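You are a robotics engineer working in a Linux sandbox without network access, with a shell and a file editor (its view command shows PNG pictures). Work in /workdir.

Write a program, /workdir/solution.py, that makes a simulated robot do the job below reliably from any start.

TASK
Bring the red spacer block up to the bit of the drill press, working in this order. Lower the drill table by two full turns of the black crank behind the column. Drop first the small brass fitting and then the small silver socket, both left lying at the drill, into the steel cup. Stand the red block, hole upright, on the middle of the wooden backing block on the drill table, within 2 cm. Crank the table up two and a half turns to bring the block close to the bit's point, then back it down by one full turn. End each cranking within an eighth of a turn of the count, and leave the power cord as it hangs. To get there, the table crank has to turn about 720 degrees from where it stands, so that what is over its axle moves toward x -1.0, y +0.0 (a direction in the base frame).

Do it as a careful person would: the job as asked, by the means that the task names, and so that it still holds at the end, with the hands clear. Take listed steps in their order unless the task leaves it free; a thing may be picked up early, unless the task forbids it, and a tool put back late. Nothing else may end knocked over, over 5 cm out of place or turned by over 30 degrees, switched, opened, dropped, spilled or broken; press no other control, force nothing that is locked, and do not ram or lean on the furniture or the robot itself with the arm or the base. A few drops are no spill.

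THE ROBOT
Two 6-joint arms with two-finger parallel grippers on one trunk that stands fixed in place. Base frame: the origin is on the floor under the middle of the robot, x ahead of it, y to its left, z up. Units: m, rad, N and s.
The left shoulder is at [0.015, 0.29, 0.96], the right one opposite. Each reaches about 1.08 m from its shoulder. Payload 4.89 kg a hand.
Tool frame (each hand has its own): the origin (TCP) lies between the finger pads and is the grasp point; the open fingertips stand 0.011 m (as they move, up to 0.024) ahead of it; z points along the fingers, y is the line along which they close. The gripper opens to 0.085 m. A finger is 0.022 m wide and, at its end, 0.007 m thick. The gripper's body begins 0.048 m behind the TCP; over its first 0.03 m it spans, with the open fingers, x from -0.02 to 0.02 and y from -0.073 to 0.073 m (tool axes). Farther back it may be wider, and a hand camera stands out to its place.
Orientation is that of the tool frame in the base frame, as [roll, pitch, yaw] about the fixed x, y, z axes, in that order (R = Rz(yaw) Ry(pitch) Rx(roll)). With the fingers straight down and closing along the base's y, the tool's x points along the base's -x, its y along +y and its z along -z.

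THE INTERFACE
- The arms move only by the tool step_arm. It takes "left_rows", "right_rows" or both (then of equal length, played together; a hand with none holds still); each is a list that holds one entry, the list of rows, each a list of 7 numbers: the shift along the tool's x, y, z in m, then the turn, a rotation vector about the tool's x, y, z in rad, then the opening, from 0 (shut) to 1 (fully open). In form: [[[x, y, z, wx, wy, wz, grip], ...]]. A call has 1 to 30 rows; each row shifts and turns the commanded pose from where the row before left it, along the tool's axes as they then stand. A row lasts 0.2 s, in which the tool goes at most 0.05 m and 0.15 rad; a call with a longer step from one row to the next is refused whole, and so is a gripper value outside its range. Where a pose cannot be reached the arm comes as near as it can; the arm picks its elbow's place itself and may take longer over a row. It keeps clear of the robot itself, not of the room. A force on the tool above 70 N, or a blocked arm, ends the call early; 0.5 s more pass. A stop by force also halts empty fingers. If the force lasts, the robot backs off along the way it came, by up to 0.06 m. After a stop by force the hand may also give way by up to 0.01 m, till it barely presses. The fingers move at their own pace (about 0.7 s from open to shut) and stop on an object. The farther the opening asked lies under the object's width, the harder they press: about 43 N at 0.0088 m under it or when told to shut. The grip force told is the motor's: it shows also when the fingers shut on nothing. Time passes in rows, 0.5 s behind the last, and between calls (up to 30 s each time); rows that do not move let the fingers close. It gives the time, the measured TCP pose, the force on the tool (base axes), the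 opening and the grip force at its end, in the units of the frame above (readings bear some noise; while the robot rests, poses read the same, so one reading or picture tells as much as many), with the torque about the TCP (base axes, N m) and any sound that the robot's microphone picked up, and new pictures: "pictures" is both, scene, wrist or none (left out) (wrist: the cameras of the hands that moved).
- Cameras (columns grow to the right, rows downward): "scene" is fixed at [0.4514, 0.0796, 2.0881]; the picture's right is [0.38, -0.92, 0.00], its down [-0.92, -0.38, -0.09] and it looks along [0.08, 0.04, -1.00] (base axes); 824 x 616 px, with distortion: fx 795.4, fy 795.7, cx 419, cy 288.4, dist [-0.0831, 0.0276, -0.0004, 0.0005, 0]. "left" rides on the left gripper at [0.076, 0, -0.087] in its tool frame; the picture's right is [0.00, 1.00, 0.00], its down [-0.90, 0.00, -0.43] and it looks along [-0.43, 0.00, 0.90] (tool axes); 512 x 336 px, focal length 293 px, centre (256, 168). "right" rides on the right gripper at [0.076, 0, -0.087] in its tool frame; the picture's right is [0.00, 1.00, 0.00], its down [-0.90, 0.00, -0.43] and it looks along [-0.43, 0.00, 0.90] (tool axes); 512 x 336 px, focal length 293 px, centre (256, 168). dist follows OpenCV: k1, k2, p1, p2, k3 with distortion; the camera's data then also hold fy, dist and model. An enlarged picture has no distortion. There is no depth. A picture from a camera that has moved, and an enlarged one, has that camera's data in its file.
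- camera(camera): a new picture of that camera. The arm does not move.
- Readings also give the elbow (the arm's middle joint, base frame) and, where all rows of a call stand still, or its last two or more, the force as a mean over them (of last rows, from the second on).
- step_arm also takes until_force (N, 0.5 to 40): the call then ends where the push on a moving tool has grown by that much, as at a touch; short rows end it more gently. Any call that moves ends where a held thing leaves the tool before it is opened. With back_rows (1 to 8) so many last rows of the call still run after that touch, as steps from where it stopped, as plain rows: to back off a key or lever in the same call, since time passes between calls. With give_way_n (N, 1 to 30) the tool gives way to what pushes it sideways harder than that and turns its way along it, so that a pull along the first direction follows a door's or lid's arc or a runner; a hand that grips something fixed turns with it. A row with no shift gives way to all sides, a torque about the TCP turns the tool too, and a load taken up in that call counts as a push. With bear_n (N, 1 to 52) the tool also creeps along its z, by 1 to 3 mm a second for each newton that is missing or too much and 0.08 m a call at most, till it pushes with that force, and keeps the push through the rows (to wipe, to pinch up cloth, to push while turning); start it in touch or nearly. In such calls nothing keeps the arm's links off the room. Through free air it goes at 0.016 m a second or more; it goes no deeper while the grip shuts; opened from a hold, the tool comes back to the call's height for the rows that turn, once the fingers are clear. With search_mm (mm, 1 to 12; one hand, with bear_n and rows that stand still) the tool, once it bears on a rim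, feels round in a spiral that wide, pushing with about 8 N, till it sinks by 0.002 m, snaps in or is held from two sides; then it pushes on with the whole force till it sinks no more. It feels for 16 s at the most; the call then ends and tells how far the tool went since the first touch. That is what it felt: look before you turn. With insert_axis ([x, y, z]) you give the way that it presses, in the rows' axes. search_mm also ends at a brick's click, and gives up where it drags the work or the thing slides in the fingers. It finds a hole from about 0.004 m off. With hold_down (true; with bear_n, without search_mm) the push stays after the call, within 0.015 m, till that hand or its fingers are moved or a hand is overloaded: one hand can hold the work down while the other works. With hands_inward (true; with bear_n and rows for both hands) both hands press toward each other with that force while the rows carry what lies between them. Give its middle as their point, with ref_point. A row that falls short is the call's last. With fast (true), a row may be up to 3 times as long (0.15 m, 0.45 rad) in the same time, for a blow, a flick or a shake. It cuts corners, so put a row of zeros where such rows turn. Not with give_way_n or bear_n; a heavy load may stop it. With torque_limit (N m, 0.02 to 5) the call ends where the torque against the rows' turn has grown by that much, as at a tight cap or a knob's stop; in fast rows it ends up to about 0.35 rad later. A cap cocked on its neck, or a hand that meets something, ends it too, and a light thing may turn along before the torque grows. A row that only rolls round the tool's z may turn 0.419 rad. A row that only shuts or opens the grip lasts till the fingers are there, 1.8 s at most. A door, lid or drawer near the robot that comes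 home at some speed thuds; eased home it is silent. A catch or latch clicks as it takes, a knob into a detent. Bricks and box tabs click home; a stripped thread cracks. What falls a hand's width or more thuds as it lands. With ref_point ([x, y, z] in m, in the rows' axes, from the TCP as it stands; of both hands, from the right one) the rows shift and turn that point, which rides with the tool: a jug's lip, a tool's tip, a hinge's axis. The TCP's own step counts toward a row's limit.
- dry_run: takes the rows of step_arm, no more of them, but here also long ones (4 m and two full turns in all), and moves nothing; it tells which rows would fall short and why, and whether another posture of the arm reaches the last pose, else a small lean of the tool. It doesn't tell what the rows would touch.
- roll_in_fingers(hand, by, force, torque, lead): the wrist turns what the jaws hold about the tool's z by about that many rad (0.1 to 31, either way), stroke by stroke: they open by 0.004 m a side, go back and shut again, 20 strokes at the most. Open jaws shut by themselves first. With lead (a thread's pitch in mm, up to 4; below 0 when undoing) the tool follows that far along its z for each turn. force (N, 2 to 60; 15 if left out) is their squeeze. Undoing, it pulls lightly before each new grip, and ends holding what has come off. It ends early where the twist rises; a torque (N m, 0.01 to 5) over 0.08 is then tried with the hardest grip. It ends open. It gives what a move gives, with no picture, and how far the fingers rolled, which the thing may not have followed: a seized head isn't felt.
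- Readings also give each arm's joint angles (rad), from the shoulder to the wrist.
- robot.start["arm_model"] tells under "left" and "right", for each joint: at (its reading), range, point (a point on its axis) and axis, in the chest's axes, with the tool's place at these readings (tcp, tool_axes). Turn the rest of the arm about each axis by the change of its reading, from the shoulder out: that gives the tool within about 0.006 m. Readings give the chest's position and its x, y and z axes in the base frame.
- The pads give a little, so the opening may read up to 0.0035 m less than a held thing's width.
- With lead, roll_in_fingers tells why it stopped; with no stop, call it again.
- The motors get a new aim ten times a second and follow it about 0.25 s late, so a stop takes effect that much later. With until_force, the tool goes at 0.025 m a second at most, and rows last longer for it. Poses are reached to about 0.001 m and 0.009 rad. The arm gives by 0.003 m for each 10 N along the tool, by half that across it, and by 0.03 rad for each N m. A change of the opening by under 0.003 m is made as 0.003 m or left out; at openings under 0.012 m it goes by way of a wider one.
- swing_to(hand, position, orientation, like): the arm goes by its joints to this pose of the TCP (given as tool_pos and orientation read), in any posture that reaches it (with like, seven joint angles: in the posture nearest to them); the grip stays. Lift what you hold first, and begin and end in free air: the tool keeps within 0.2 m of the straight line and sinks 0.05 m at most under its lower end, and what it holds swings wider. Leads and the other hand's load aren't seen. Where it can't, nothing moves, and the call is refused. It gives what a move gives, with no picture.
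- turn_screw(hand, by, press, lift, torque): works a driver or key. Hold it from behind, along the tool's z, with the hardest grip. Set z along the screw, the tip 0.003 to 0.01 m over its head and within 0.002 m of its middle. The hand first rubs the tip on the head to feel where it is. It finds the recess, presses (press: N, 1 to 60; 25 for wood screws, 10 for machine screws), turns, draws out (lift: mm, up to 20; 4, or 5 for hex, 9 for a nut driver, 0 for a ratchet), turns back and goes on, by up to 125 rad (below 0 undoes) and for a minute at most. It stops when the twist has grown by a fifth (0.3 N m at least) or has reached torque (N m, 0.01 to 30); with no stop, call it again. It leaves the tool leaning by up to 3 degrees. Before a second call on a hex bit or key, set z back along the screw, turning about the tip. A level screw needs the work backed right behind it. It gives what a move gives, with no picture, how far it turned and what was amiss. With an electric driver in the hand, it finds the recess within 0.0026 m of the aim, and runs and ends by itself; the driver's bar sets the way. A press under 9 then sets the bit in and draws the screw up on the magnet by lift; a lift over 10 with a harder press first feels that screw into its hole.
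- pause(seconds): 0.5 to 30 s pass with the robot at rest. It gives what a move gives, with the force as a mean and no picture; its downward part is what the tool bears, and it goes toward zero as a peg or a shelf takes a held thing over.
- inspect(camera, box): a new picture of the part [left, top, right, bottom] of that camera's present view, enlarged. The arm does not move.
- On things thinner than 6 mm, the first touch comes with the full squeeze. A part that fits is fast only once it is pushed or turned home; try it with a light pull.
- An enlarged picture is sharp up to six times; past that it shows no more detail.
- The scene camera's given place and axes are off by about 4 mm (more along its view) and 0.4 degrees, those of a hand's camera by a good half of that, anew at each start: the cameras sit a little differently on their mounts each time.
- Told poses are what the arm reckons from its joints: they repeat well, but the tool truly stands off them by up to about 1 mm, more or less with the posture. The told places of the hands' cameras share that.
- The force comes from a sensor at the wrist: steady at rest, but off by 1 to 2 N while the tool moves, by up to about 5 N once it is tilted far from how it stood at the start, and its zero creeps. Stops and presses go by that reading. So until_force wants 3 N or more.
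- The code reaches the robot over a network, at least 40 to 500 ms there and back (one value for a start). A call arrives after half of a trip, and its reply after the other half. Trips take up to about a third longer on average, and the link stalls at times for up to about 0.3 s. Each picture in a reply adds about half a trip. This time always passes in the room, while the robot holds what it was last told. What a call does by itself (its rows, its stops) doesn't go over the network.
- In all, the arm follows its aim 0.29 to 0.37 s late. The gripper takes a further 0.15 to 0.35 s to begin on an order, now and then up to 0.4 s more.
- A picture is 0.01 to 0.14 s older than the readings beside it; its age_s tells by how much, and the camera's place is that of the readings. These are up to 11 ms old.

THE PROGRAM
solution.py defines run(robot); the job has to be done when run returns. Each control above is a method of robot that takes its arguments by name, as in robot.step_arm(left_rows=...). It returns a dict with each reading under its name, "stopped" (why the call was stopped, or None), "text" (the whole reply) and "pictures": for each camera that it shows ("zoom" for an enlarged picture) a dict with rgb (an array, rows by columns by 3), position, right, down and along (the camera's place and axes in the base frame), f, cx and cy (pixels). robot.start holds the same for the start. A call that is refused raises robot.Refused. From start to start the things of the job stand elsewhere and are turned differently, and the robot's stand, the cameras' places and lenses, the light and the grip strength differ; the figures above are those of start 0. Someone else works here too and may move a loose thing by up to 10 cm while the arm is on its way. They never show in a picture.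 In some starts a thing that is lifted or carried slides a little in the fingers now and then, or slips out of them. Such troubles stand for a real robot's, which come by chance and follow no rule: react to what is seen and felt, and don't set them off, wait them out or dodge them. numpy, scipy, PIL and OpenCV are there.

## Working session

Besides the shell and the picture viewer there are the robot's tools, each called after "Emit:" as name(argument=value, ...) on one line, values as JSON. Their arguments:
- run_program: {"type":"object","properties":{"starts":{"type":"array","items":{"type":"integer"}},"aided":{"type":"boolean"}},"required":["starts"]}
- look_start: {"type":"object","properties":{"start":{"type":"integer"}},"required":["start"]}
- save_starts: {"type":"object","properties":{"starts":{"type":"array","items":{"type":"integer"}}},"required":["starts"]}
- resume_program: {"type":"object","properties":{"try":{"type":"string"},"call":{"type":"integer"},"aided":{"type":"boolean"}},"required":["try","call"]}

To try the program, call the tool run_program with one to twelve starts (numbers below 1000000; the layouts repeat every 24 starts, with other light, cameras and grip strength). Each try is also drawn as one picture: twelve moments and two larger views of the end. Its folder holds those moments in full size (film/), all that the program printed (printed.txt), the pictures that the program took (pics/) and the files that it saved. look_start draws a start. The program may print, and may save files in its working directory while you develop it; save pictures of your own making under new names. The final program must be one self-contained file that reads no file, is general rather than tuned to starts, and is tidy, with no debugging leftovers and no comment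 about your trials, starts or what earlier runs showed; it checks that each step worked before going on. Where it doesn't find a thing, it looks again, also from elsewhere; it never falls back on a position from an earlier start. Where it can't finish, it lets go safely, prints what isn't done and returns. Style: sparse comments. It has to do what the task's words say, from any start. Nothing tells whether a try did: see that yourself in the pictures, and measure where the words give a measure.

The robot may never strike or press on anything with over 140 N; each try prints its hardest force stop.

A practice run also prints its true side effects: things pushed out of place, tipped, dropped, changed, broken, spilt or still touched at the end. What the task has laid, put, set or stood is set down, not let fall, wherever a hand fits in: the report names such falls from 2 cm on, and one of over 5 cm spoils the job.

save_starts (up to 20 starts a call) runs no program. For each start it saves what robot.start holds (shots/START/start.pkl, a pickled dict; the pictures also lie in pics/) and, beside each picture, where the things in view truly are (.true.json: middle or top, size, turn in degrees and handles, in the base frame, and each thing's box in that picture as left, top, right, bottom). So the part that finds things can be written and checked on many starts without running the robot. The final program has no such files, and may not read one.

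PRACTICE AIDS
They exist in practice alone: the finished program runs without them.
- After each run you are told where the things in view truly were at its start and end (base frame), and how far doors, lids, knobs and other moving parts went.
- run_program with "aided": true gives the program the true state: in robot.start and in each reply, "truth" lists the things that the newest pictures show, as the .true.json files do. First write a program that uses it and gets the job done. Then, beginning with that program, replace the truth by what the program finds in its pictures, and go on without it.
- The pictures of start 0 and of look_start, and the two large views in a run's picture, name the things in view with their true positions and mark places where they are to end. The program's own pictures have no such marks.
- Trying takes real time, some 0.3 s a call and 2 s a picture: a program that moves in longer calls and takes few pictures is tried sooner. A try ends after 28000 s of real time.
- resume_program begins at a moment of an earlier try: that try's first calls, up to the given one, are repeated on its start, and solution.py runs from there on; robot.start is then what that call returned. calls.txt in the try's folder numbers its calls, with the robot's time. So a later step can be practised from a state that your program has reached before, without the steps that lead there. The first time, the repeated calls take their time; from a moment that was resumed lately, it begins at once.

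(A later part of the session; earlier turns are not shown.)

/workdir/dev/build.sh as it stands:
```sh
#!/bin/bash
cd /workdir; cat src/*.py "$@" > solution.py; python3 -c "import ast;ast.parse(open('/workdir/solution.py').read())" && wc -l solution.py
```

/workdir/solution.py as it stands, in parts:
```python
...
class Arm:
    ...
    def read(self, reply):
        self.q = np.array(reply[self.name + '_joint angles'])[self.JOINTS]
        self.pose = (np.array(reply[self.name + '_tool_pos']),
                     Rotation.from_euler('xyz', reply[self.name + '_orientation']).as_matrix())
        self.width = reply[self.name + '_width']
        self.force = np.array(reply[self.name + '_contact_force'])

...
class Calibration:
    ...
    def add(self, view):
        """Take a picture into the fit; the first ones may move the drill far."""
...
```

```bash
cd /workdir && cat src/50_pictures.py src/55_things.py
```

```text
def blur(image, sigma):
    return cv2.GaussianBlur(image, (0, 0), sigma)


def disc(radius):
    return cv2.getStructuringElement(cv2.MORPH_ELLIPSE, (2 * radius + 1,) * 2)


def sample(image, uv):
    """The image at pixel places of any shape; nan outside it."""
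    points = np.ascontiguousarray(uv, np.float32).reshape(-1, 2)
    rows = np.pad(points, ((0, -len(points) % 512), (0, 0))).reshape(-1, 512, 2)
    values = cv2.remap(image, rows, None, cv2.INTER_LINEAR, borderValue=(np.nan,) * 4)
    return values.reshape(-1, *image.shape[2:])[:len(points)].reshape(uv.shape[:-1] + image.shape[2:])


def wood_box(level):
    half = (np.array(SIZES['wood']) - 0.001) * (0.5, 0.5, 0)
    return UP * (TABLE_TOP + level) - half, UP * (WOOD_TOP + level) + half


def outline(low, high, eye, spacing=0.008):
    """Points on the outline of a box as seen from `eye`, and the edges' directions."""
    points, directions = [], []
    for axis, sides in itertools.product(range(3), itertools.product((0, 1), repeat=2)):
        others = [k for k in range(3) if k != axis]
        facing = [eye[k] > high[k] if side else eye[k] < low[k] for k, side in zip(others, sides)]
        if facing[0] != facing[1]:
            along = np.arange(low[axis] + spacing / 2, high[axis] - spacing / 4, spacing)
            edge = np.outer(along, np.eye(3)[axis])
            edge[:, others] = [(low, high)[side][k] for k, side in zip(others, sides)]
            points.append(edge)
            directions.append(np.tile(np.eye(3)[axis], (len(edge), 1)))
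    return np.concatenate(points), np.concatenate(directions)


class View:
    """A picture and its camera, which `settle` places in the drill's frame."""

    def __init__(self, picture, camera, level, arm=None):
        rgb = picture['rgb']
        self.camera, self.level = camera, level
        self.f, self.middle = picture['f'], np.array([picture['cx'], picture['cy']])
        if 'dist' in picture:
            lenses = [np.array([[self.f, 0, self.middle[0]], [0, fy, self.middle[1]], [0, 0, 1]])
                      for fy in (picture['fy'], self.f)]
            rgb = cv2.undistort(rgb, lenses[0], np.array(picture['dist'], float), None, lenses[1])
        self.rgb = blur(rgb.astype(np.float32), 0.6)
        self.log = np.log(self.rgb + 10)
        self.yellow = self.rgb[..., :2].min(-1) - self.rgb[..., 2]
        self.eye, self.axes = np.array(picture['position']), np.array([picture[k] for k in ('right', 'down', 'along')]).T
        self.told = self.eye, self.axes, self.f
        self.fingers = np.zeros(rgb.shape[:2], bool)
        if arm is not None:
            balls = gripper_balls(arm.width)
            balls = balls[balls[:, 2] > -0.09]
            self.fingers = self.ball_mask(arm.pose[0] + balls[:, :3] @ arm.pose[1].T, balls[:, 3] + 0.004)
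        self.marks = None

    def settle(self, site, mount):
        """`mount` holds the camera's shift, its turn and the error of its focal length."""
        position, axes, f = self.told
        self.eye = site.from_base(position + axes @ mount[:3])
        self.axes = site.axes.T @ axes @ Rotation.from_rotvec(mount[3:6]).as_matrix()
        self.f = f * (1 + mount[6])

    def depth(self, p):
        return np.maximum((p - self.eye) @ self.axes[:, 2], 0.01)

    def project(self, p):
        return self.middle + self.f * ((p - self.eye) @ self.axes[:, :2]) / self.depth(p)[..., None]

    def normals(self, p, directions):
        step = self.project(p + 0.001 * directions) - self.project(p)
        return step[..., ::-1] * (1, -1) / (length(step)[..., None] + 1e-9)

    def on_plane(self, uv, z):
        ray = self.axes @ np.r_[(uv - self.middle) / self.f, 1]
        return self.eye + ray * (z - self.eye[2]) / ray[2]

    def ball_mask(self, centres, radii):
        mask = np.zeros(self.rgb.shape[:2], np.uint8)
        for uv, depth, radius in zip(self.project(centres), self.depth(centres), radii):
            if depth > 0.03:
                cv2.circle(mask, uv.round().astype(int).tolist(), int(self.f * radius / depth + 1), 1, -1)
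        return mask > 0

    def hull_mask(self, points, grow=0):
        """Where a convex body shows, widened by `grow` pixels."""
        ahead = (points - self.eye) @ self.axes[:, 2] - 0.015
        front, back = points[ahead > 0], points[ahead <= 0]
        shares = ahead[ahead > 0, None] / (ahead[ahead > 0, None] - ahead[ahead <= 0])
        cuts = front[:, None] + shares[..., None] * (back - front[:, None])
        mask = np.zeros(self.rgb.shape[:2], np.uint8)
        if len(front):
            uv = self.project(np.concatenate([front, cuts.reshape(-1, 3)]))
            cv2.fillConvexPoly(mask, cv2.convexHull((8 * uv).round().astype(np.int32)), 1, shift=3)
        return (cv2.dilate if grow > 0 else cv2.erode)(mask, disc(abs(grow))) > 0

    def wood_top(self):
        return self.hull_mask(corners(*wood_box(self.level))[1::2], -3)

    def wood_outline(self):
        """Points on the backing block's outline, their pixels and the outward normals there."""
        low, high = wood_box(self.level)
        points, directions = outline(low, high, self.eye)
        uv, normals = self.project(points), self.normals(points, directions)
        outward = np.sign(((uv - self.project((low + high) / 2)) * normals).sum(-1))
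        return points, uv, normals * outward[:, None]

    def mark_wood(self, reach):
        """Find the outline within `reach` pixels of where it is expected; gives the share that was found."""
        points, uv, normals = self.wood_outline()
        top = WOOD_TOP + self.level
        sides = ((uv - self.project(np.c_[points[:, :2], np.full(len(points), top)])) * normals).sum(-1)
        inward = np.where(points[:, 2] < top - 0.001, np.minimum(reach, sides - 4), reach)
        steps = np.arange(-reach - 3, reach + 3.1, 0.5)
        signal = np.where(self.fingers, np.nan, self.yellow + 0.3 * self.rgb[..., 1]).astype(np.float32)
        profile = sample(signal, uv[:, None] + steps[:, None] * normals[:, None])
        fall = ndimage.gaussian_filter1d(-np.gradient(profile, axis=1), 1.5, axis=1, mode='nearest')
        steps = steps[6:-6]
        fall = np.nan_to_num(fall)[:, 6:-6] * (steps >= -inward[:, None])
        best, strength = steps[fall.argmax(1)], fall.max(1)
        peak = np.clip(fall - 0.5 * strength[:, None], 0, None) * (np.abs(steps - best[:, None]) < 2)
        offsets = peak @ steps / (peak.sum(1) + 1e-9)
        plain = inward > 1.5
        good = plain & (strength > max(0.25 * np.percentile(strength, 75), 0.7)) & (best > 0.5 - inward) & (best < reach)
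        self.marks = points[good], (uv + offsets[:, None] * normals)[good], normals[good]
        return good.sum() / plain.sum()

    def misfits(self):
        """Distances (m) of the marks from the outline."""
        points, uv, normals = self.marks
        return ((self.project(points) - uv) * normals).sum(-1) * self.depth(points) / self.f


def find_wood(view):
    """(quality, xy, yaw) of the backing block in the overhead picture, in the base frame."""
    yellow = blur(view.yellow, 2.0)
    red = view.rgb[..., 0] > 2 * view.rgb[..., 1:].max(-1) + 10
    near_red = ndimage.distance_transform_edt(~ndimage.binary_opening(red, iterations=3)) < 150
    top = np.percentile(yellow[near_red], 97) if near_red.any() else np.inf
    labels, count = ndimage.label(yellow > 0.65 * top)
    sizes = ndimage.sum(near_red, labels, np.arange(1, count + 1))
    shifts = np.stack(np.meshgrid(*[np.arange(-60, 61, 3)] * 2), -1).reshape(-1, 1, 2)
    signal = np.clip(yellow / top, 0.3, 0.75).astype(np.float32) / 0.45
    best = 0.0, None, None
    for label in np.argsort(-sizes)[:2] + 1:
        middle = np.array(ndimage.center_of_mass(labels == label))[::-1]
        view.eye, view.axes, _ = view.told
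        xy = view.on_plane(middle, WOOD_TOP)[:2]
        for yaw in np.arctan2(xy[1], xy[0]) + rad(np.arange(-90, 90, 3)):
            site = Site(xy, yaw)
            view.settle(site, np.zeros(7))
            points, uv, normals = view.wood_outline()
            weights = np.where(points[:, 0] > 0.075, 0.3, 1.0)
            steps = np.nan_to_num(sample(signal, uv + shifts - 4 * normals) - sample(signal, uv + shifts + 4 * normals))
            scores = steps @ weights / weights.sum()
            if scores.max() > best[0]:
                found = site.to_base(view.on_plane(middle + shifts[scores.argmax(), 0], WOOD_TOP))
                best = scores.max(), found[:2], yaw
    return best


class Calibration:
    """Fits the drill's place and the errors of the hand cameras' mounts to the backing block's outline."""

    CAMERAS = ('left', 'right')
    SPREADS = np.repeat([0.002, 0.0035, 0.01], [3, 3, 1])

    def __init__(self, site):
        self.site, self.views, self.mounts = site, [], np.zeros((2, 7))

    def settle(self, view):
        view.settle(self.site, self.mounts[self.CAMERAS.index(view.camera)])

    def align(self):
        """Search widely for the place that suits all pictures."""
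        shifts = np.array(list(itertools.product(*[np.arange(-0.04, 0.041, 0.002)] * 2, [0.0])))
        turns = rad(np.arange(-4, 5))
        scores = 0.0
        for view in self.views:
            self.settle(view)
            points, _, normals = view.wood_outline()
            top = view.hull_mask(corners(*wood_box(view.level)))
            signal = np.clip(blur(view.yellow, 1.5) / np.median(view.yellow[top]), 0.2, 0.6)
            uv = view.project(shifts[:, None, None] + points @ turn_about(2, -turns))
            scores += np.nansum(sample(signal, uv - 3 * normals) - sample(signal, uv + 3 * normals), -1)
        shift, turn = np.unravel_index(scores.argmax(), scores.shape)
        self.site.place(self.site.to_base(shifts[shift])[:2], self.site.yaw + turns[turn])

    def solve(self, softness):
        def residuals(x):
            self.site.place(x[:2], x[2])
            self.mounts = x[3:].reshape(2, 7)
            parts = [(self.mounts / self.SPREADS).ravel()]
            for view in self.views:
                self.settle(view)
                misfits = view.misfits() / softness
                parts.append(np.sign(misfits) * np.sqrt(np.log1p(misfits ** 2)) * softness / 0.002)
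            return np.concatenate(parts)

        start = np.r_[self.site.origin[:2], self.site.yaw, self.mounts.ravel()]
        residuals(optimize.least_squares(residuals, start, x_scale=0.002, max_nfev=12).x)

    def add(self, view):
        """Take a picture into the fit; the first ones may move the drill far."""
        self.views.append(view)
        if len(self.views) <= 3:
            self.align()
        for reach in (8, 3):
            for kept in self.views:
                self.settle(kept)
                kept.mark_wood(reach)
            self.solve(reach * 0.0002)

    def fits(self):
        return len(self.views) >= 3 and np.median([view.mark_wood(3) for view in self.views]) > 0.55


def post_vertices(xy, radius, bottom, top):
    return np.concatenate([radius * ring(12) + (*xy, z) for z in (bottom, top)])


def machine_mask(view):
    """Where the fingers, the bit and the chuck show."""
    posts = [view.hull_mask(post_vertices(*post), 3) for post in Site.POSTS[:2]]
    return view.fingers | posts[0] | posts[1]


def glitter(view, covered):
    """Evidence of faceted metal on the backing block or the table, from -1 to 1; 0 where it can't be told."""
    low, high = wood_box(view.level)
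    box, table = corners(low, high), corners((*TABLE_LOW, low[2]), (*TABLE_HIGH, low[2]))
    covered = covered | view.hull_mask(post_vertices(COLUMN, 0.064, low[2] - 0.01, low[2]), 3) & ~view.hull_mask(box)
    wood = view.hull_mask(box) & ~covered
    known = wood | view.hull_mask(table, -3) & ~covered
    lines = [box] + [corners((*a, low[2]), (*b, low[2])) for a, b in SLOTS]
    smooth = view.wood_top() | ~np.any([view.hull_mask(body, 4) for body in lines], 0)

    colour = blur(np.dstack([view.log[..., 1], 1.5 * (view.log[..., 1] - view.log[..., 2])]), 0.7)
    down, right = np.gradient(colour, axis=(0, 1))
    slope = np.hypot(length(down), length(right))
    limit = np.full(slope.shape, np.inf, np.float32)
    for face in (wood, known & ~wood):
        limit[face] = max(0.035, 4 * np.median(slope[face])) if face.any() else 0
    gap = disc(int(np.clip(0.005 * view.f / length(view.eye - UP * high[2]), 4, 9)))

    # The machine's own edges run along x or y, so near them only a change along both counts.
    offsets = np.dstack(np.meshgrid(*map(np.arange, slope.shape[::-1]))) - view.middle
    changes = []
    for axis in view.axes[:2]:
        way = view.f * axis[:2] - offsets * axis[2]
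        change = length(right * way[..., :1] + down * way[..., 1:]) / (length(way) + 1e-9)
        changes.append(cv2.morphologyEx((change / limit).astype(np.float32), cv2.MORPH_CLOSE, gap))
    busy = cv2.morphologyEx(np.where(smooth, slope / limit, np.minimum(*changes)), cv2.MORPH_CLOSE, gap)
    return np.where(known, np.clip(2.5 * (busy - 1), -1, 1), 0).astype(np.float32)


def redness(view, covered):
    """Evidence of the red block, from -1 to 1."""
    red = np.clip((view.log[..., 0] - view.log[..., 1:].max(-1) - 0.45) / 0.2, -1, 1)
    red = cv2.morphologyEx(red, cv2.MORPH_CLOSE, disc(3))
    wood = view.hull_mask(corners(*wood_box(view.level)))
    return np.maximum(red, np.select([covered, wood], [0, -0.4], -1)).astype(np.float32)


class Evidence:
    """How well a thing's outline covers what speaks for it in several views."""

    def __init__(self, views, fields, margin):
        self.views, self.margin = views, margin
        self.fields = [blur(field, 1.0) for field in fields]
        self.sums = [np.pad(np.cumsum(np.dstack([field, np.abs(field)]), 1), ((1, 1), (1, 0), (0, 0)))
                     for field in self.fields]

    def cover(self, thing):
        """Evidence and its amount within the outline, and the outline's area, summed over the views (m^2)."""
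        total, shares = np.zeros(3), (np.arange(6)[:, None] + 0.5) / 6
        for view, sums in zip(self.views, self.sums):
            centre = thing.centre(view.level)
            hull = cv2.convexHull(view.project(thing.vertices(view.level, self.margin)).astype(np.float32))[:, 0]
            steps = np.roll(hull, -1, 0) - hull
            uv = hull[:, None] + shares * steps[:, None] + (0.5, 1)
            values = np.dstack([sample(sums, np.clip(uv, 0, np.array(sums.shape[1::-1]) - 1.001)), uv[..., 0]])
            total += steps[:, 1] @ values.mean(1) * (view.depth(centre) / view.f) ** 2
        return total

    def seeds(self, height, count):
        """The likeliest places for something of that height."""
        xy, foot = table_grid(0.003)
        scores = sum(np.nan_to_num(sample(blur(field, 4), view.project(np.c_[xy, foot + view.level + height / 2])))
                     for view, field in zip(self.views, self.fields))
        for _ in range(count):
            k = scores.argmax()
            yield xy[k], foot[k]
            scores[length(xy - xy[k]) < 0.016] = -np.inf

    def fit(self, thing):
        """(quality, thing) after a local fit."""
        def moved(x):
            return replace(thing, xy=x[:2], yaw=x[2] / 0.015)

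        start = np.r_[thing.xy, 0.015 * thing.yaw]
        best = optimize.minimize(lambda x: -self.cover(moved(x))[0], start, method='Nelder-Mead',
                                 options={'initial_simplex': start + 0.004 * np.eye(4, 3), 'xatol': 2e-4, 'fatol': 1})
        return -best.fun, moved(best.x)

    def search(self, kind, tipped=False, count=5):
        """Fits at the likeliest places, the best first."""
        found = []
        for xy, foot in self.seeds(Thing(kind, None, tipped=tipped).size[2], count):
            turned = [Thing(kind, xy, yaw, foot, tipped) for yaw in np.arange(8) * np.pi / 8]
            found.append(self.fit(max(turned, key=lambda thing: self.cover(thing)[0])))
        return sorted(found, key=lambda fit: -fit[0])


def table_grid(spacing):
    """Places all over the table and the height of what a thing would stand on there."""
    xy = np.stack(np.meshgrid(*map(np.arange, TABLE_LOW, TABLE_HIGH, (spacing,) * 2)), -1).reshape(-1, 2)
    return xy, foot_at(xy)


class Edges:
    """Tells how clearly a picture has edges along given lines."""

    def __init__(self, view, softness):
        self.view = view
        down, right = np.gradient(view.log, axis=(0, 1))
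        self.tensor = blur(np.dstack([(right * right).mean(-1), (right * down).mean(-1), (down * down).mean(-1)]), softness)
        self.floor = max(0.02, 2 * np.sqrt(np.median(self.tensor[..., 0] + self.tensor[..., 2])))
        self.tensor[view.fingers] = np.nan

    def along(self, points, directions):
        """From -1 to 1 for each point; nan where it isn't seen."""
        xx, xy, yy = np.moveaxis(sample(self.tensor, self.view.project(points)), -1, 0)
        x, y = np.moveaxis(self.view.normals(points, directions), -1, 0)
        return ((xx - yy) * (x * x - y * y) + 4 * xy * x * y) / (xx + yy + self.floor ** 2)


def cup_edges(edges, xy, foot):
    """How well the rim and the flanks of a cup at each place show, for each point on them."""
    view, height = edges.view, SIZES['cup'][2]
    base = np.c_[xy, foot + view.level][:, None]
    out = ring(32)
    parts = [edges.along(base + height * UP + CUP_RIM * out, np.cross(UP, out))]
    toward = view.eye - base
    flare = (CUP_RIM - CUP_FOOT) / height
    turn = np.arccos(np.clip((CUP_FOOT + flare * toward[..., 2]) / length(toward[..., :2]), -1, 1))
    for side in (-1, 1):
        out = flat(np.arctan2(toward[..., 1], toward[..., 0]) + side * turn)
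        rise = UP + flare * out
        parts.append(edges.along(base + CUP_FOOT * out + np.linspace(0.005, 0.065, 8)[:, None] * rise, rise))
    return np.concatenate(parts, 1)


def find_cup(views):
    """The cup by its rim and flanks, or None."""
    xy, foot = table_grid(0.003)
    free = (foot == WOOD_TOP) | (np.abs(xy) > np.array(SIZES['wood'][:2]) / 2 + 0.028).any(1)
    k = sum(np.nansum(cup_edges(Edges(view, 2.0), xy[free], foot[free]), 1) for view in views).argmax()
    xy, foot = xy[free][k] + list(itertools.product(np.linspace(-0.005, 0.005, 21), repeat=2)), foot[free][k]
    marks = np.concatenate([cup_edges(Edges(view, 1.2), xy, np.full(len(xy), foot)) for view in views], 1)
    k = np.nansum(marks, 1).argmax()
    found = np.nansum(marks[k]) > 0.5 * max(np.isfinite(marks[k]).sum(), 40)
    return Thing('cup', xy[k], 0.0, foot) if found else None


def evidence_for(kind, views, things):
    """Evidence of the block or of a metal part, blind where larger things may hide it."""
    field, margin, larger = (redness, 0.0, ['cup']) if kind == 'block' else (glitter, 0.0015, ['cup', 'block'])
    fields = []
    for view in views:
        hidden = [view.hull_mask(things[name].vertices(view.level), 5) for name in larger if name in things]
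        fields.append(field(view, np.any([machine_mask(view), *hidden], 0)))
    return Evidence(views, fields, margin)


def find_block(evidence):
    total, block = max((evidence.search('block', tipped, 2)[0] for tipped in (False, True)), key=lambda fit: fit[0])
    return block if total > 0.2 * evidence.cover(block)[2] else None


def brassiness(views, thing):
    """From 0 for steel to 1 for brass, by how much redder than the wood the thing looks."""
    tints = []
    for view in views:
        red = view.log[..., 0] - view.log[..., 1]
        inside = view.hull_mask(thing.vertices(view.level), -1) & ~view.fingers & (view.rgb.max(-1) < 240)
        tints += list(red[inside] - np.median(red[view.wood_top() & ~view.fingers]))
    return np.clip((np.median(tints) - 0.008) / 0.018, 0, 1) if tints else 0.5


def find_parts(evidence, wanted):
    """The fitting and the socket as they best explain the glitter together; either may be None."""
    choices = []
    for kind, brass in (('fitting', 1), ('socket', 0)):
        weight = 1.0 if kind in wanted else 0.55
        choices.append([(weight * total * (1 - abs(brassiness(evidence.views, thing) - brass) / 2), thing)
                        for total, thing in evidence.search(kind) if weight * total > 0.2 * evidence.cover(thing)[2]]
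                       + [(0.0, None)])

    def explained(pair):
        (a, fitting), (b, socket) = pair
        if fitting is None or socket is None:
            return a + b
        offset = (socket.xy - fitting.xy) @ turn_about(2, fitting.yaw)[:2, :2]
        return a + b if np.hypot(max(abs(offset[0]) - 0.016, 0), offset[1]) > 0.014 else 0.0

    return [thing for _, thing in max(itertools.product(*choices), key=explained)]


def find_things(views, wanted):
    """The loose things on the table by their names."""
    things = {}

    def keep(*found):
        things.update({thing.kind: thing for thing in found if thing})

    keep(find_cup(views))
    keep(find_block(evidence_for('block', views, things)))
    keep(*find_parts(evidence_for('socket', views, things), wanted))
    return things


def is_gone(view, things, name):
    """Whether the picture shows that a thing isn't where it was taken to be."""
    thing = things[name]
    if name == 'cup':
        wood, body = view.wood_top() & ~machine_mask(view), thing.vertices(view.level)
        inside, outside = view.yellow[wood & view.hull_mask(body, -3)], view.yellow[wood & ~view.hull_mask(body, 3)]
        return min(len(inside), len(outside)) > 300 and (inside > 0.8 * np.percentile(outside, 60)).mean() > 0.2
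    evidence = evidence_for(name, [view], things)
    total, _, area = evidence.cover(thing)
    best, fitted = evidence.fit(thing)
    return total < -0.3 * area or (best - total > 0.4 * area and 0.008 < length(fitted.xy - thing.xy) < 0.03)


def find_handle(view, site, spread):
    """The crank's angle by the flanks and the end of its handle, or None; the expected angle is favoured."""
    edges = Edges(view, 1.2)
    changes = rad(np.arange(-spread, spread + 1))
    slack = np.array(list(itertools.product(np.linspace(-0.003, 0.003, 7), repeat=2))) @ view.axes[:, :2].T
    along = np.array([0.0, 1, 0])
    end = ((site.handle(site.crank + changes) * (1, 0, 1) + HANDLE_END * along)[:, None] + slack)[..., None, :]
    out = np.roll(ring(12), 2, 1)
    parts = [edges.along(end + HANDLE_RADIUS * out, np.cross(along, out))]
    side = np.cross(along, view.eye - end)
    for sign in (-1, 1):
        flank = end + sign * HANDLE_RADIUS * side / length(side)[..., None]
        parts.append(edges.along(flank - np.linspace(0.005, 0.06, 10)[:, None] * along, along))
    scores = np.nan_to_num(np.concatenate(parts, -1)).mean(-1).max(1)
    best = (scores - np.minimum(0.6 * np.abs(changes), 0.15)).argmax()
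    return site.crank + changes[best] if scores[best] > 0.42 else None
```

```bash
cd /workdir && cat src/60_eyes.py dev/trace.py dev/t5.py dev/ul.py
```

```text
class Eyes:
    """Keeps the site up to date from pictures."""

    SPOTS = [(70, 48, 0.28), (20, 48, 0.28), (-25, 48, 0.28), (-50, 60, 0.28), (45, 60, 0.28), (100, 60, 0.28),
             (85, 38, 0.34), (35, 38, 0.34), (-10, 38, 0.34)]      # heading, elevation, distance

    def __init__(self, mover):
        self.mover = mover
        self.site = self.calibration = None
        self.doubted = {}

    def find_drill(self):
        """In the overhead picture; when asked again, in a new one with the arms drawn back."""
        mover, reply = self.mover, self.mover.robot.start
        if mover.site is None:
            mover.site = Site((3.5, 0.0), 0.0)      # out of the way while its place is unknown
        else:
            for arm in mover.arms:
                mover.park(arm)
            reply = mover.robot.camera(camera='scene')
        quality, xy, yaw = find_wood(View(reply['pictures']['scene'], 'scene', 0.0))
        if quality < (0.5 if reply is mover.robot.start else 0.4):
            raise Blocked('the drill table is not in sight')
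        mover.site = self.site = Site(xy, yaw)
        self.calibration = Calibration(self.site)

    def shoot(self, arm):
        view = View(self.mover.robot.camera(camera=arm.name)['pictures'][arm.name], arm.name, self.site.level, arm)
        self.calibration.settle(view)
        return view

    def views(self, target, spots):
        """Pictures of a point from one spot after another."""
        taken = []
        for heading, elevation, distance in spots:
            margin = 0.025 if self.calibration.views else 0.045
            found = find_view(self.mover, target, rad(heading), rad(elevation), distance, margin, taken[-2:])
            if found is None:
                continue
            hand, state, sight = found
            try:
                self.mover.reach(hand, *poses_of(state))
            except Blocked:
                continue
            taken.append(sight)
            yield self.shoot(hand.arm)

    def table_views(self):
        return self.views(UP * (WOOD_TOP + self.site.level + 0.01), self.SPOTS)

    def survey(self, wanted):
        """Look from more and more sides till the wanted things are found and no picture speaks against them."""
        views, best = [], (-np.inf, {})
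        for view in self.table_views():
            if len(self.calibration.views) < 7:
                self.calibration.add(view)
            views.append(view)
            if len(views) < 3:
                continue
            for kept in views:
                self.calibration.settle(kept)
            things = find_things(views, wanted)
            against = [k for k, kept in enumerate(views) if any(is_gone(kept, things, name) for name in things)]
            rank = -len(wanted - set(things)) - 0.5 * bool(against)
            if rank >= best[0]:
                best = rank, things
            if rank == 0:
                break
            if against:
                views = views[against[0] + 1:]
        self.site.things = {'wood': self.site.things['wood'], **best[1]}

    def confirm(self, arm, names):
        """Raises Blocked if the hand's camera shows that one of the things has left its place."""
        view, things = self.shoot(arm), self.site.things
        for name in set(names) & set(things):
            # A doubt that a new survey didn't bear out isn't raised twice.
            if length(things[name].xy - self.doubted.get(name, np.inf)) > 0.005 and is_gone(view, things, name):
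                self.doubted[name] = things[name].xy
                raise Blocked(f'the {name} has been moved')

    def find_crank(self, arm):
        """From where the hand is, else from farther back."""
        site = self.site
        angle = find_handle(self.shoot(arm), site, 60)
        others = self.views(AXLE + (0, -0.025, site.level), [(0, 20, 0.3), (-20, 0, 0.3), (-20, 40, 0.3)])
        while angle is None:
            view = next(others, None)
            if view is None:
                raise Failure('the crank handle is not in sight')
            angle = find_handle(view, site, 180)
        if abs(angle - site.crank) > rad(8):
            site.crank = angle

    def check_level(self):
        """The table's height shows whether the whole turns were counted right."""
        for view in self.table_views():
            for turns in (0, -1, 1):
                view.level = self.site.level + LEAD * turns
                if view.mark_wood(3) > 0.55:
                    self.site.crank += TURN * turns
                    return
        raise Failure("the table's height doesn't fit the crank's turns")


import pickle, time, traceback
LOG, TEXT, EV = [], [], []
_shoot, _repeat, _stroke, _survey, _run = Eyes.shoot, Job.repeat, Job.stroke, Eyes.survey, run


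class Spy:
    def __init__(self, robot):
        self.r = robot

    def __getattr__(self, k):
        f = getattr(self.r, k)
        if k not in ('step_arm', 'camera', 'dry_run', 'inspect', 'pause'):
            return f

        def call(**kw):
            reply = f(**kw)
            self.last = reply
            TEXT.append((k, kw, {a: b for a, b in reply.items() if a not in ('pictures', 'truth')}))
            return reply
        return call


def shoot(self, arm):
    view = _shoot(self, arm)
    label = traceback.extract_stack()[-3 if traceback.extract_stack()[-2].name == 'views' else -2].name
    LOG.append(dict(label=label, camera=arm.name, arm=arm.name, picture=dict(self.mover.robot.last['pictures'][arm.name]),
                    crank=self.site.crank, pose=arm.pose, width=arm.width, call=len(TEXT),
                    site=(self.site.origin[:2], self.site.yaw, self.calibration.mounts.copy()),
                    things={k: (t.xy, t.yaw, t.foot, t.tipped) for k, t in self.site.things.items()}))
    return view


def repeat(self, step, *arguments):
    def spy(*a):
        try:
            return step(*a)
        except Blocked as e:
            print(f'#{len(TEXT)} {step.__name__}{list(a)}: {str(e)[:70]}')
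            raise
    _repeat(self, spy, *arguments)
    if step.__name__ in ('stand_block', 'check_end'):
        print(step.__name__, 'miss %.0f' % (1000 * self.block_miss()), end='; ')


def stroke(self, strokes, pitch, goal):
    before = self.site.crank
    _stroke(self, strokes, pitch, goal)
    a = strokes.hand.arm.name
    EV.append([len(TEXT), np.degrees(before), np.degrees(self.site.crank)] + [length(TEXT[k][2][a + '_contact_force']) for k in (-3, -2, -1)])


def survey(self, wanted):
    n = len(LOG)
    _survey(self, wanted)
    if len(LOG) - n != 3 or set(self.site.things) - {'wood'} != wanted:
        print(f'#{len(TEXT)} survey {len(LOG) - n} views', sorted(set(self.site.things) - {'wood'} ^ wanted))


Eyes.shoot, Job.repeat, Job.stroke, Eyes.survey = shoot, repeat, stroke, survey


def run(robot):
    try:
        _run(Spy(robot))
    except Exception:
        print(' | '.join(l.strip()[-40:] for l in traceback.format_exc().splitlines() if 'File' in l)[-200:], traceback.format_exc().splitlines()[-1][:200])
    if EV:
        print('strokes', len(EV), 'maxF', np.max(EV, 0)[3:].round(0))
    pickle.dump((TEXT, EV), open('text.pkl', 'wb'))
    pickle.dump(LOG, open('log.pkl', 'wb'))
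exec(open('/workdir/dev/lib.py').read())
import sys
class R: pass

def fmt(s): return '(%.3f %.3f %.3f h%.0f t%.0f %s)'%(*s[:3],*np.degrees(s[3:5]),'dn' if s[5] else 'up')
for i in eval(sys.argv[2]):
    r=R(); r.start=start_of(i); m=Mover(r); m.site=site_of(i); m.site.crank=-2*TURN; m.active=m.arms[0]
    if i==22: m.site.things['cup'].xy=np.array([0.042,-0.046])
    line=[]
    for name,g in(('fitting',find_drop),('socket',find_drop),('block',find_stand)):
        t=time.time()
        try:
            pick,route,state=plan_transfer(m,name,g); h,mid=loaded(pick,name)
            print(i,name,pick.hand.arm.name,'w%.3f/%.3f'%(pick.span,pick.hand.width),fmt(pick.state),'sc %.4f'%pick.score,'n',len(route),'rr %.3f'%h.room_through(route),fmt(state),'room %.3f'%replace(h,sink=SINK).room(state)[0],'%.1fs'%(time.time()-t))
        except Failure as e: print(i,'FAIL',e,'%.1fs'%(time.time()-t))
        del m.site.things[name]
exec(open('/workdir/dev/v1.py').read().split("if __name__")[0])
def load(d):
    L=pickle.load(open(d+'/log.pkl','rb')); return L
def uview(l,ref=None):
    xy,yaw,mounts=(ref or l)['site']; s=Site(xy,yaw); v=view_of(l); v.settle(s,mounts[('left','right').index(l['arm'])]); return v
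def uthings(l): return {k:Thing(k,*t) for k,t in l['things'].items()}
def groups(L):
    """surveys: (views' logs, next log)"""
    out=[];cur=[]
    for l in L+[None]:
        if l is not None and l['label']=='survey' and (not cur or l['call']-cur[-1]['call']<13): cur.append(l); continue
        if cur: out.append((cur,l))
        cur=[l] if l is not None and l['label']=='survey' else []
    return out
class R: pass
def mover_at(d,l,things):
    r=R(); r.start=start_of(int(re.search(r'start(\d+)',d)[1])%24); m=Mover(r); m.site=s=Site(*l['site'][:2]); s.crank=l['crank']; s.things.update(things); m.active=m.arms[0]; return m
```

```bash
cd /workdir && dev/build.sh && cat dev/lib.py && (OMP_NUM_THREADS=1 python3 dev/t5.py "(1,)" "range(12)" > dev/o1.txt 2>&1 & OMP_NUM_THREADS=1 python3 dev/t5.py "(1,)" "range(12,24)" > dev/o2.txt 2>&1; wait); cat dev/o1.txt dev/o2.txt
```

```text
1728 solution.py
import glob,pickle,json,numpy as np,time
np.set_printoptions(precision=4,suppress=True,linewidth=170)
exec(compile(''.join(open(f).read() for f in sorted(glob.glob('/workdir/src/*.py'))),'/workdir/dev/_all.py','exec'))
open('/workdir/dev/_all.py','w').write(''.join(open(f).read() for f in sorted(glob.glob('/workdir/src/*.py'))))
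NAMES={'brass union':'fitting','oil cup':'cup','socket':'socket','spacer block':'block'}
def start_of(i): return pickle.load(open(f'/workdir/shots/{i}/start.pkl','rb'))
def truth_of(i):
    T={}
    for c in ['scene','left','right']:
        for t in json.load(open(f'/workdir/shots/{i}/pics/000_{c}.true.json'))['things']: T.setdefault(t['name'],t)
    return T
def site_of(i):
    T=truth_of(i); w=T['wooden backing block']; s=Site(w['centre'][:2],rad(w['yaw']-90))
    for n,k in NAMES.items():
        t=T[n]; s.things[k]=Thing(k,s.from_base(np.array(t['centre']))[:2],rad(t['yaw'])-s.yaw,t['foot_top_z'][0])
    return s
0 fitting right w0.015/0.037 (-0.010 0.000 1.125 h338 t32 up) sc 0.0097 n 4 rr 0.007 (0.043 0.076 1.190 h353 t40 up) room 0.008 4.6s
0 socket left w0.022/0.044 (-0.063 -0.059 1.128 h0 t32 up) sc 0.0105 n 4 rr 0.007 (0.044 0.075 1.204 h0 t30 up) room 0.010 2.6s
0 block left w0.040/0.062 (-0.134 0.029 1.092 h360 t40 up) sc 0.0108 n 4 rr 0.007 (-0.009 0.000 1.130 h360 t40 up) room 0.011 2.0s
1 fitting left w0.015/0.037 (-0.006 -0.066 1.127 h7 t39 dn) sc 0.0098 n 4 rr 0.006 (0.042 0.076 1.191 h-8 t40 dn) room 0.008 3.8s
1 socket left w0.022/0.044 (-0.075 0.034 1.128 h0 t32 up) sc 0.0105 n 4 rr 0.007 (0.044 0.075 1.204 h0 t30 up) room 0.010 2.6s
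1 block left w0.040/0.062 (-0.134 0.029 1.092 h360 t40 up) sc 0.0108 n 4 rr 0.007 (-0.009 0.000 1.130 h360 t40 up) room 0.011 2.1s
2 fitting right w0.044/0.066 (-0.029 -0.003 1.127 h79 t39 dn) sc 0.0073 n 4 rr 0.007 (0.042 0.077 1.211 h-11 t40 dn) room 0.013 13.7s
2 socket left w0.022/0.044 (-0.020 0.050 1.128 h0 t32 up) sc 0.0105 n 4 rr 0.007 (0.044 0.075 1.204 h0 t30 up) room 0.010 2.0s
2 block left w0.040/0.062 (-0.134 0.029 1.092 h360 t40 up) sc 0.0108 n 4 rr 0.007 (-0.009 0.000 1.130 h360 t40 up) room 0.011 3.1s
3 fitting left w0.015/0.037 (0.015 -0.021 1.127 h8 t39 dn) sc 0.0012 n 6 rr 0.001 (0.020 0.054 1.201 h-7 t40 dn) room 0.008 3.0s
3 socket right w0.022/0.044 (-0.028 -0.027 1.129 h0 t39 up) sc 0.0103 n 4 rr 0.007 (0.028 0.054 1.204 h-15 t30 up) room 0.009 6.9s
3 block left w0.040/0.062 (-0.134 0.029 1.092 h360 t40 up) sc 0.0108 n 4 rr 0.007 (-0.010 -0.007 1.130 h390 t40 up) room 0.009 5.5s
4 fitting right w0.015/0.037 (0.005 -0.023 1.128 h54 t46 dn) sc 0.0093 n 4 rr 0.007 (0.020 0.069 1.192 h-21 t50 dn) room 0.008 4.1s
4 socket left w0.022/0.044 (-0.058 0.004 1.129 h0 t39 up) sc 0.0108 n 4 rr 0.007 (0.020 0.066 1.206 h0 t40 up) room 0.012 3.9s
4 block left w0.040/0.062 (-0.134 0.029 1.092 h360 t40 up) sc 0.0108 n 4 rr 0.007 (-0.008 -0.004 1.130 h390 t40 up) room 0.011 2.4s
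5 fitting right w0.015/0.037 (0.071 -0.021 1.125 h91 t32 dn) sc 0.0090 n 7 rr 0.007 (0.040 0.075 1.198 h1 t30 dn) room 0.011 19.1s
5 socket right w0.022/0.044 (-0.074 0.049 1.128 h0 t32 up) sc 0.0100 n 4 rr 0.007 (0.044 0.075 1.204 h0 t30 up) room 0.010 3.9s
5 block left w0.040/0.062 (-0.134 0.029 1.092 h360 t40 up) sc 0.0108 n 4 rr 0.007 (-0.009 0.000 1.130 h360 t40 up) room 0.011 2.4s
6 fitting left w0.015/0.037 (-0.014 -0.060 1.128 h37 t46 dn) sc 0.0100 n 4 rr 0.007 (0.011 0.053 1.192 h-8 t50 dn) room 0.008 3.8s
6 socket right w0.022/0.044 (-0.063 0.020 1.131 h0 t46 up) sc 0.0105 n 5 rr 0.007 (0.013 0.054 1.197 h-15 t50 up) room 0.008 4.4s
6 block left w0.040/0.062 (-0.133 0.029 1.093 h360 t45 dn) sc 0.0100 n 4 rr 0.007 (-0.013 -0.016 1.131 h420 t45 dn) room 0.011 11.2s
7 fitting left w0.015/0.037 (-0.067 0.070 1.127 h332 t39 dn) sc 0.0098 n 4 rr 0.006 (0.032 0.070 1.191 h332 t40 dn) room 0.008 3.7s
7 socket right w0.022/0.044 (-0.041 -0.035 1.132 h0 t55 up) sc 0.0102 n 5 rr 0.007 (0.028 0.065 1.203 h0 t30 up) room 0.009 4.2s
7 block left w0.040/0.062 (-0.134 0.029 1.092 h360 t40 up) sc 0.0108 n 4 rr 0.007 (-0.009 0.000 1.130 h360 t40 up) room 0.011 3.0s
8 fitting left w0.015/0.037 (-0.059 0.054 1.128 h49 t46 up) sc 0.0110 n 4 rr 0.006 (0.038 0.074 1.198 h4 t30 up) room 0.008 14.9s
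8 socket left w0.022/0.044 (-0.034 -0.066 1.128 h0 t32 up) sc 0.0105 n 4 rr 0.007 (0.044 0.075 1.204 h0 t30 up) room 0.010 4.6s
8 block left w0.040/0.062 (-0.134 0.029 1.092 h360 t40 up) sc 0.0108 n 4 rr 0.007 (-0.009 0.000 1.130 h360 t40 up) room 0.011 3.4s
9 fitting right w0.015/0.037 (0.051 -0.018 1.125 h79 t32 dn) sc 0.0090 n 6 rr 0.006 (0.005 0.066 1.190 h4 t40 dn) room 0.008 12.8s
9 socket left w0.022/0.044 (-0.037 -0.065 1.131 h0 t46 up) sc 0.0110 n 5 rr 0.007 (0.008 0.067 1.197 h0 t50 up) room 0.008 3.7s
9 block left w0.040/0.062 (-0.134 0.029 1.092 h360 t40 up) sc 0.0108 n 4 rr 0.007 (-0.010 -0.007 1.130 h390 t40 up) room 0.009 6.1s
10 fitting left w0.044/0.066 (-0.039 0.016 1.127 h-31 t39 dn) sc 0.0078 n 5 rr 0.007 (0.042 0.037 1.211 h-46 t40 dn) room 0.008 4.2s
10 socket left w0.022/0.044 (0.008 -0.049 1.128 h0 t32 dn) sc 0.0095 n 5 rr 0.007 (0.043 0.036 1.204 h-45 t30 dn) room 0.010 9.2s
10 block left w0.040/0.062 (-0.134 0.029 1.092 h360 t40 up) sc 0.0108 n 4 rr 0.007 (-0.013 -0.010 1.130 h390 t40 up) room 0.011 3.4s
11 fitting right w0.015/0.037 (0.052 -0.023 1.125 h83 t32 dn) sc 0.0090 n 5 rr 0.006 (0.040 0.076 1.198 h-7 t30 dn) room 0.011 12.4s
11 socket left w0.022/0.044 (-0.057 -0.048 1.131 h0 t46 up) sc 0.0110 n 4 rr 0.007 (0.043 0.075 1.196 h0 t40 up) room 0.007 1.9s
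11 block left w0.040/0.062 (-0.134 0.029 1.092 h360 t40 up) sc 0.0108 n 4 rr 0.007 (-0.009 0.000 1.130 h360 t40 up) room 0.011 1.6s
12 fitting left w0.015/0.037 (-0.063 -0.045 1.128 h40 t46 up) sc 0.0110 n 5 rr 0.007 (0.008 0.059 1.192 h-5 t50 up) room 0.008 3.2s
12 socket left w0.022/0.044 (-0.063 0.020 1.129 h0 t39 up) sc 0.0108 n 4 rr 0.007 (0.009 0.058 1.206 h0 t40 up) room 0.009 2.6s
12 block left w0.040/0.062 (-0.133 0.029 1.093 h360 t45 dn) sc 0.0100 n 4 rr 0.007 (-0.010 -0.013 1.131 h420 t45 dn) room 0.011 10.1s
13 fitting right w0.015/0.037 (-0.046 0.067 1.127 h6 t39 up) sc 0.0103 n 4 rr 0.006 (0.040 0.059 1.191 h-24 t40 up) room 0.008 3.5s
13 socket right w0.022/0.044 (-0.032 -0.040 1.131 h0 t46 up) sc 0.0105 n 4 rr 0.007 (0.040 0.057 1.206 h-15 t40 up) room 0.008 4.6s
13 block left w0.040/0.062 (-0.134 0.029 1.092 h360 t40 up) sc 0.0108 n 4 rr 0.007 (-0.008 -0.002 1.130 h375 t40 up) room 0.011 3.2s
14 fitting right w0.015/0.037 (-0.061 0.085 1.127 h0 t39 up) sc 0.0103 n 4 rr 0.006 (0.027 0.048 1.191 h-30 t40 up) room 0.008 4.2s
14 socket right w0.022/0.044 (-0.063 0.020 1.129 h0 t39 up) sc 0.0103 n 4 rr 0.007 (0.030 0.047 1.206 h-30 t40 up) room 0.010 4.1s
14 block right w0.040/0.062 (-0.133 0.029 1.093 h360 t45 dn) sc 0.0095 n 4 rr 0.007 (-0.012 -0.012 1.131 h405 t45 dn) room 0.010 13.4s
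15 fitting right w0.044/0.066 (-0.076 0.040 1.127 h332 t39 up) sc 0.0083 n 4 rr 0.006 (0.024 0.050 1.211 h332 t40 up) room 0.009 4.3s
15 socket left w0.022/0.044 (-0.070 -0.026 1.131 h0 t46 dn) sc 0.0100 n 4 rr 0.007 (0.027 0.048 1.197 h-30 t50 dn) room 0.008 3.7s
15 block left w0.040/0.062 (-0.133 0.029 1.093 h360 t45 dn) sc 0.0100 n 4 rr 0.007 (-0.012 -0.012 1.131 h405 t45 dn) room 0.009 8.3s
16 fitting left w0.015/0.037 (0.054 -0.026 1.128 h74 t46 dn) sc 0.0100 n 5 rr 0.006 (0.035 0.070 1.191 h-1 t40 dn) room 0.007 7.5s
16 socket left w0.022/0.044 (-0.075 -0.004 1.128 h0 t32 up) sc 0.0105 n 4 rr 0.006 (0.038 0.070 1.204 h0 t30 up) room 0.008 1.7s
16 block left w0.040/0.062 (-0.134 0.029 1.092 h360 t40 up) sc 0.0108 n 4 rr 0.007 (-0.009 0.000 1.130 h360 t40 up) room 0.011 1.6s
17 fitting left w0.044/0.066 (-0.039 -0.010 1.127 h17 t39 up) sc 0.0088 n 4 rr 0.005 (0.038 0.075 1.209 h2 t30 up) room 0.005 11.7s
17 socket left w0.022/0.044 (0.015 -0.036 1.126 h0 t25 up) sc 0.0103 n 4 rr 0.007 (0.046 0.075 1.202 h0 t30 up) room 0.009 3.7s
17 block left w0.040/0.062 (-0.134 0.029 1.092 h360 t40 up) sc 0.0108 n 4 rr 0.007 (-0.009 0.000 1.130 h360 t40 up) room 0.011 3.1s
18 fitting right w0.015/0.031 (-0.062 -0.034 1.128 h33 t46 up) sc 0.0077 n 4 rr 0.006 (0.030 -0.054 1.201 h33 t40 up) room 0.010 4.1s
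18 socket right w0.022/0.044 (-0.039 -0.082 1.126 h45 t25 up) sc 0.0098 n 4 rr 0.007 (0.037 -0.054 1.202 h45 t30 up) room 0.012 4.8s
18 block right w0.040/0.062 (-0.133 0.029 1.093 h360 t45 up) sc 0.0105 n 4 rr 0.005 (-0.008 0.002 1.131 h345 t45 up) room 0.005 8.7s
19 fitting left w0.015/0.037 (-0.059 0.069 1.125 h-51 t32 dn) sc 0.0095 n 4 rr 0.006 (0.043 0.076 1.190 h-6 t40 dn) room 0.008 3.9s
19 socket left w0.022/0.044 (-0.069 -0.043 1.131 h0 t46 up) sc 0.0110 n 4 rr 0.007 (0.043 0.075 1.196 h0 t40 up) room 0.007 3.0s
19 block left w0.040/0.062 (-0.134 0.029 1.092 h360 t40 up) sc 0.0108 n 4 rr 0.007 (-0.009 0.000 1.130 h360 t40 up) room 0.011 2.7s
20 fitting left w0.015/0.037 (0.004 0.002 1.125 h9 t32 up) sc 0.0105 n 5 rr 0.007 (0.043 0.076 1.190 h-6 t40 up) room 0.008 4.9s
20 socket left w0.022/0.044 (0.019 -0.073 1.128 h0 t32 up) sc 0.0105 n 4 rr 0.007 (0.044 0.075 1.204 h0 t30 up) room 0.010 3.9s
20 block left w0.040/0.062 (-0.134 0.029 1.092 h360 t40 up) sc 0.0108 n 4 rr 0.007 (-0.009 0.000 1.130 h360 t40 up) room 0.011 2.3s
21 fitting right w0.015/0.037 (0.050 -0.055 1.127 h46 t39 dn) sc 0.0093 n 5 rr 0.007 (0.042 0.077 1.191 h-14 t40 dn) room 0.007 15.3s
21 socket left w0.022/0.044 (-0.037 0.024 1.128 h0 t32 up) sc 0.0105 n 4 rr 0.007 (0.044 0.075 1.204 h0 t30 up) room 0.010 2.7s
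21 block left w0.040/0.062 (-0.134 0.029 1.092 h360 t40 up) sc 0.0108 n 4 rr 0.007 (-0.009 0.000 1.130 h360 t40 up) room 0.011 2.3s
22 fitting left w0.015/0.037 (0.048 0.086 1.128 h358 t46 up) sc 0.0080 n 4 rr 0.004 (0.028 -0.049 1.188 h373 t30 up) room 0.004 11.3s
22 socket right w0.022/0.044 (-0.074 -0.072 1.128 h30 t32 up) sc 0.0100 n 4 rr 0.007 (0.037 -0.049 1.205 h30 t40 up) room 0.008 3.6s
22 block right w0.040/0.062 (-0.133 0.029 1.093 h360 t45 up) sc 0.0105 n 4 rr 0.005 (-0.007 0.004 1.131 h330 t45 up) room 0.005 9.4s
23 fitting right w0.044/0.060 (-0.021 0.017 1.127 h332 t39 up) sc 0.0051 n 4 rr 0.007 (0.042 0.081 1.211 h347 t40 up) room 0.009 9.0s
23 socket right w0.022/0.044 (-0.028 -0.046 1.126 h0 t25 dn) sc 0.0088 n 4 rr 0.007 (0.045 0.076 1.202 h0 t30 dn) room 0.010 3.7s
23 block right w0.040/0.062 (-0.134 0.029 1.092 h360 t40 up) sc 0.0103 n 4 rr 0.007 (-0.009 0.000 1.130 h360 t40 up) room 0.011 2.9s
```

```bash
cd /workdir && awk 'length > 120 {print FILENAME": "FNR": "length}' src/*.py && python3 - <<'E'
import ast,re
src=open('/workdir/solution.py').read()
t=ast.parse(src)
names=set()
for n in ast.walk(t):
    if isinstance(n,(ast.FunctionDef,ast.ClassDef)): names.add(n.name)
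for n in t.body:
    if isinstance(n,ast.Assign):
        for x in ast.walk(n):
            if isinstance(x,ast.Name) and isinstance(x.ctx,ast.Store): names.add(x.id)
for n in ast.walk(t):
    if isinstance(n,ast.ClassDef):
        for b in n.body:
            if isinstance(b,ast.Assign):
                for x in ast.walk(b):
                    if isinstance(x,ast.Name) and isinstance(x.ctx,ast.Store): names.add(x.id)
    if isinstance(n,ast.Attribute) and isinstance(n.ctx,ast.Store): names.add(n.attr)
for k in sorted(names):
    c=len(re.findall(r'\b'+k+r'\b',src))
    if c<2: print('unused',k)
# unused locals
for f in ast.walk(t):
    if isinstance(f,ast.FunctionDef):
        st={x.id for x in ast.walk(f) if isinstance(x,ast.Name) and isinstance(x.ctx,ast.Store)}|{a.arg for a in f.args.args}
        ld={x.id for x in ast.walk(f) if isinstance(x,ast.Name) and isinstance(x.ctx,ast.Load)}
        u=st-ld-{'_','self'}
        if u: print(f.name,u)
E
grep -n "\.force\b" src/*.py; ls -d runs/* 2>/dev/null | tail -3; ls
```

```text
src/40_grasps.py: 119: 123
src/50_pictures.py: 53: 121
src/50_pictures.py: 129: 121
src/55_things.py: 112: 124
unused force
src/10_geometry.py:282:        self.force = np.array(reply[self.name + '_contact_force'])
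runs/015_start278
runs/015_start279
runs/015_start281
dev
pics
runs
shots
solution.py
src
start0
```

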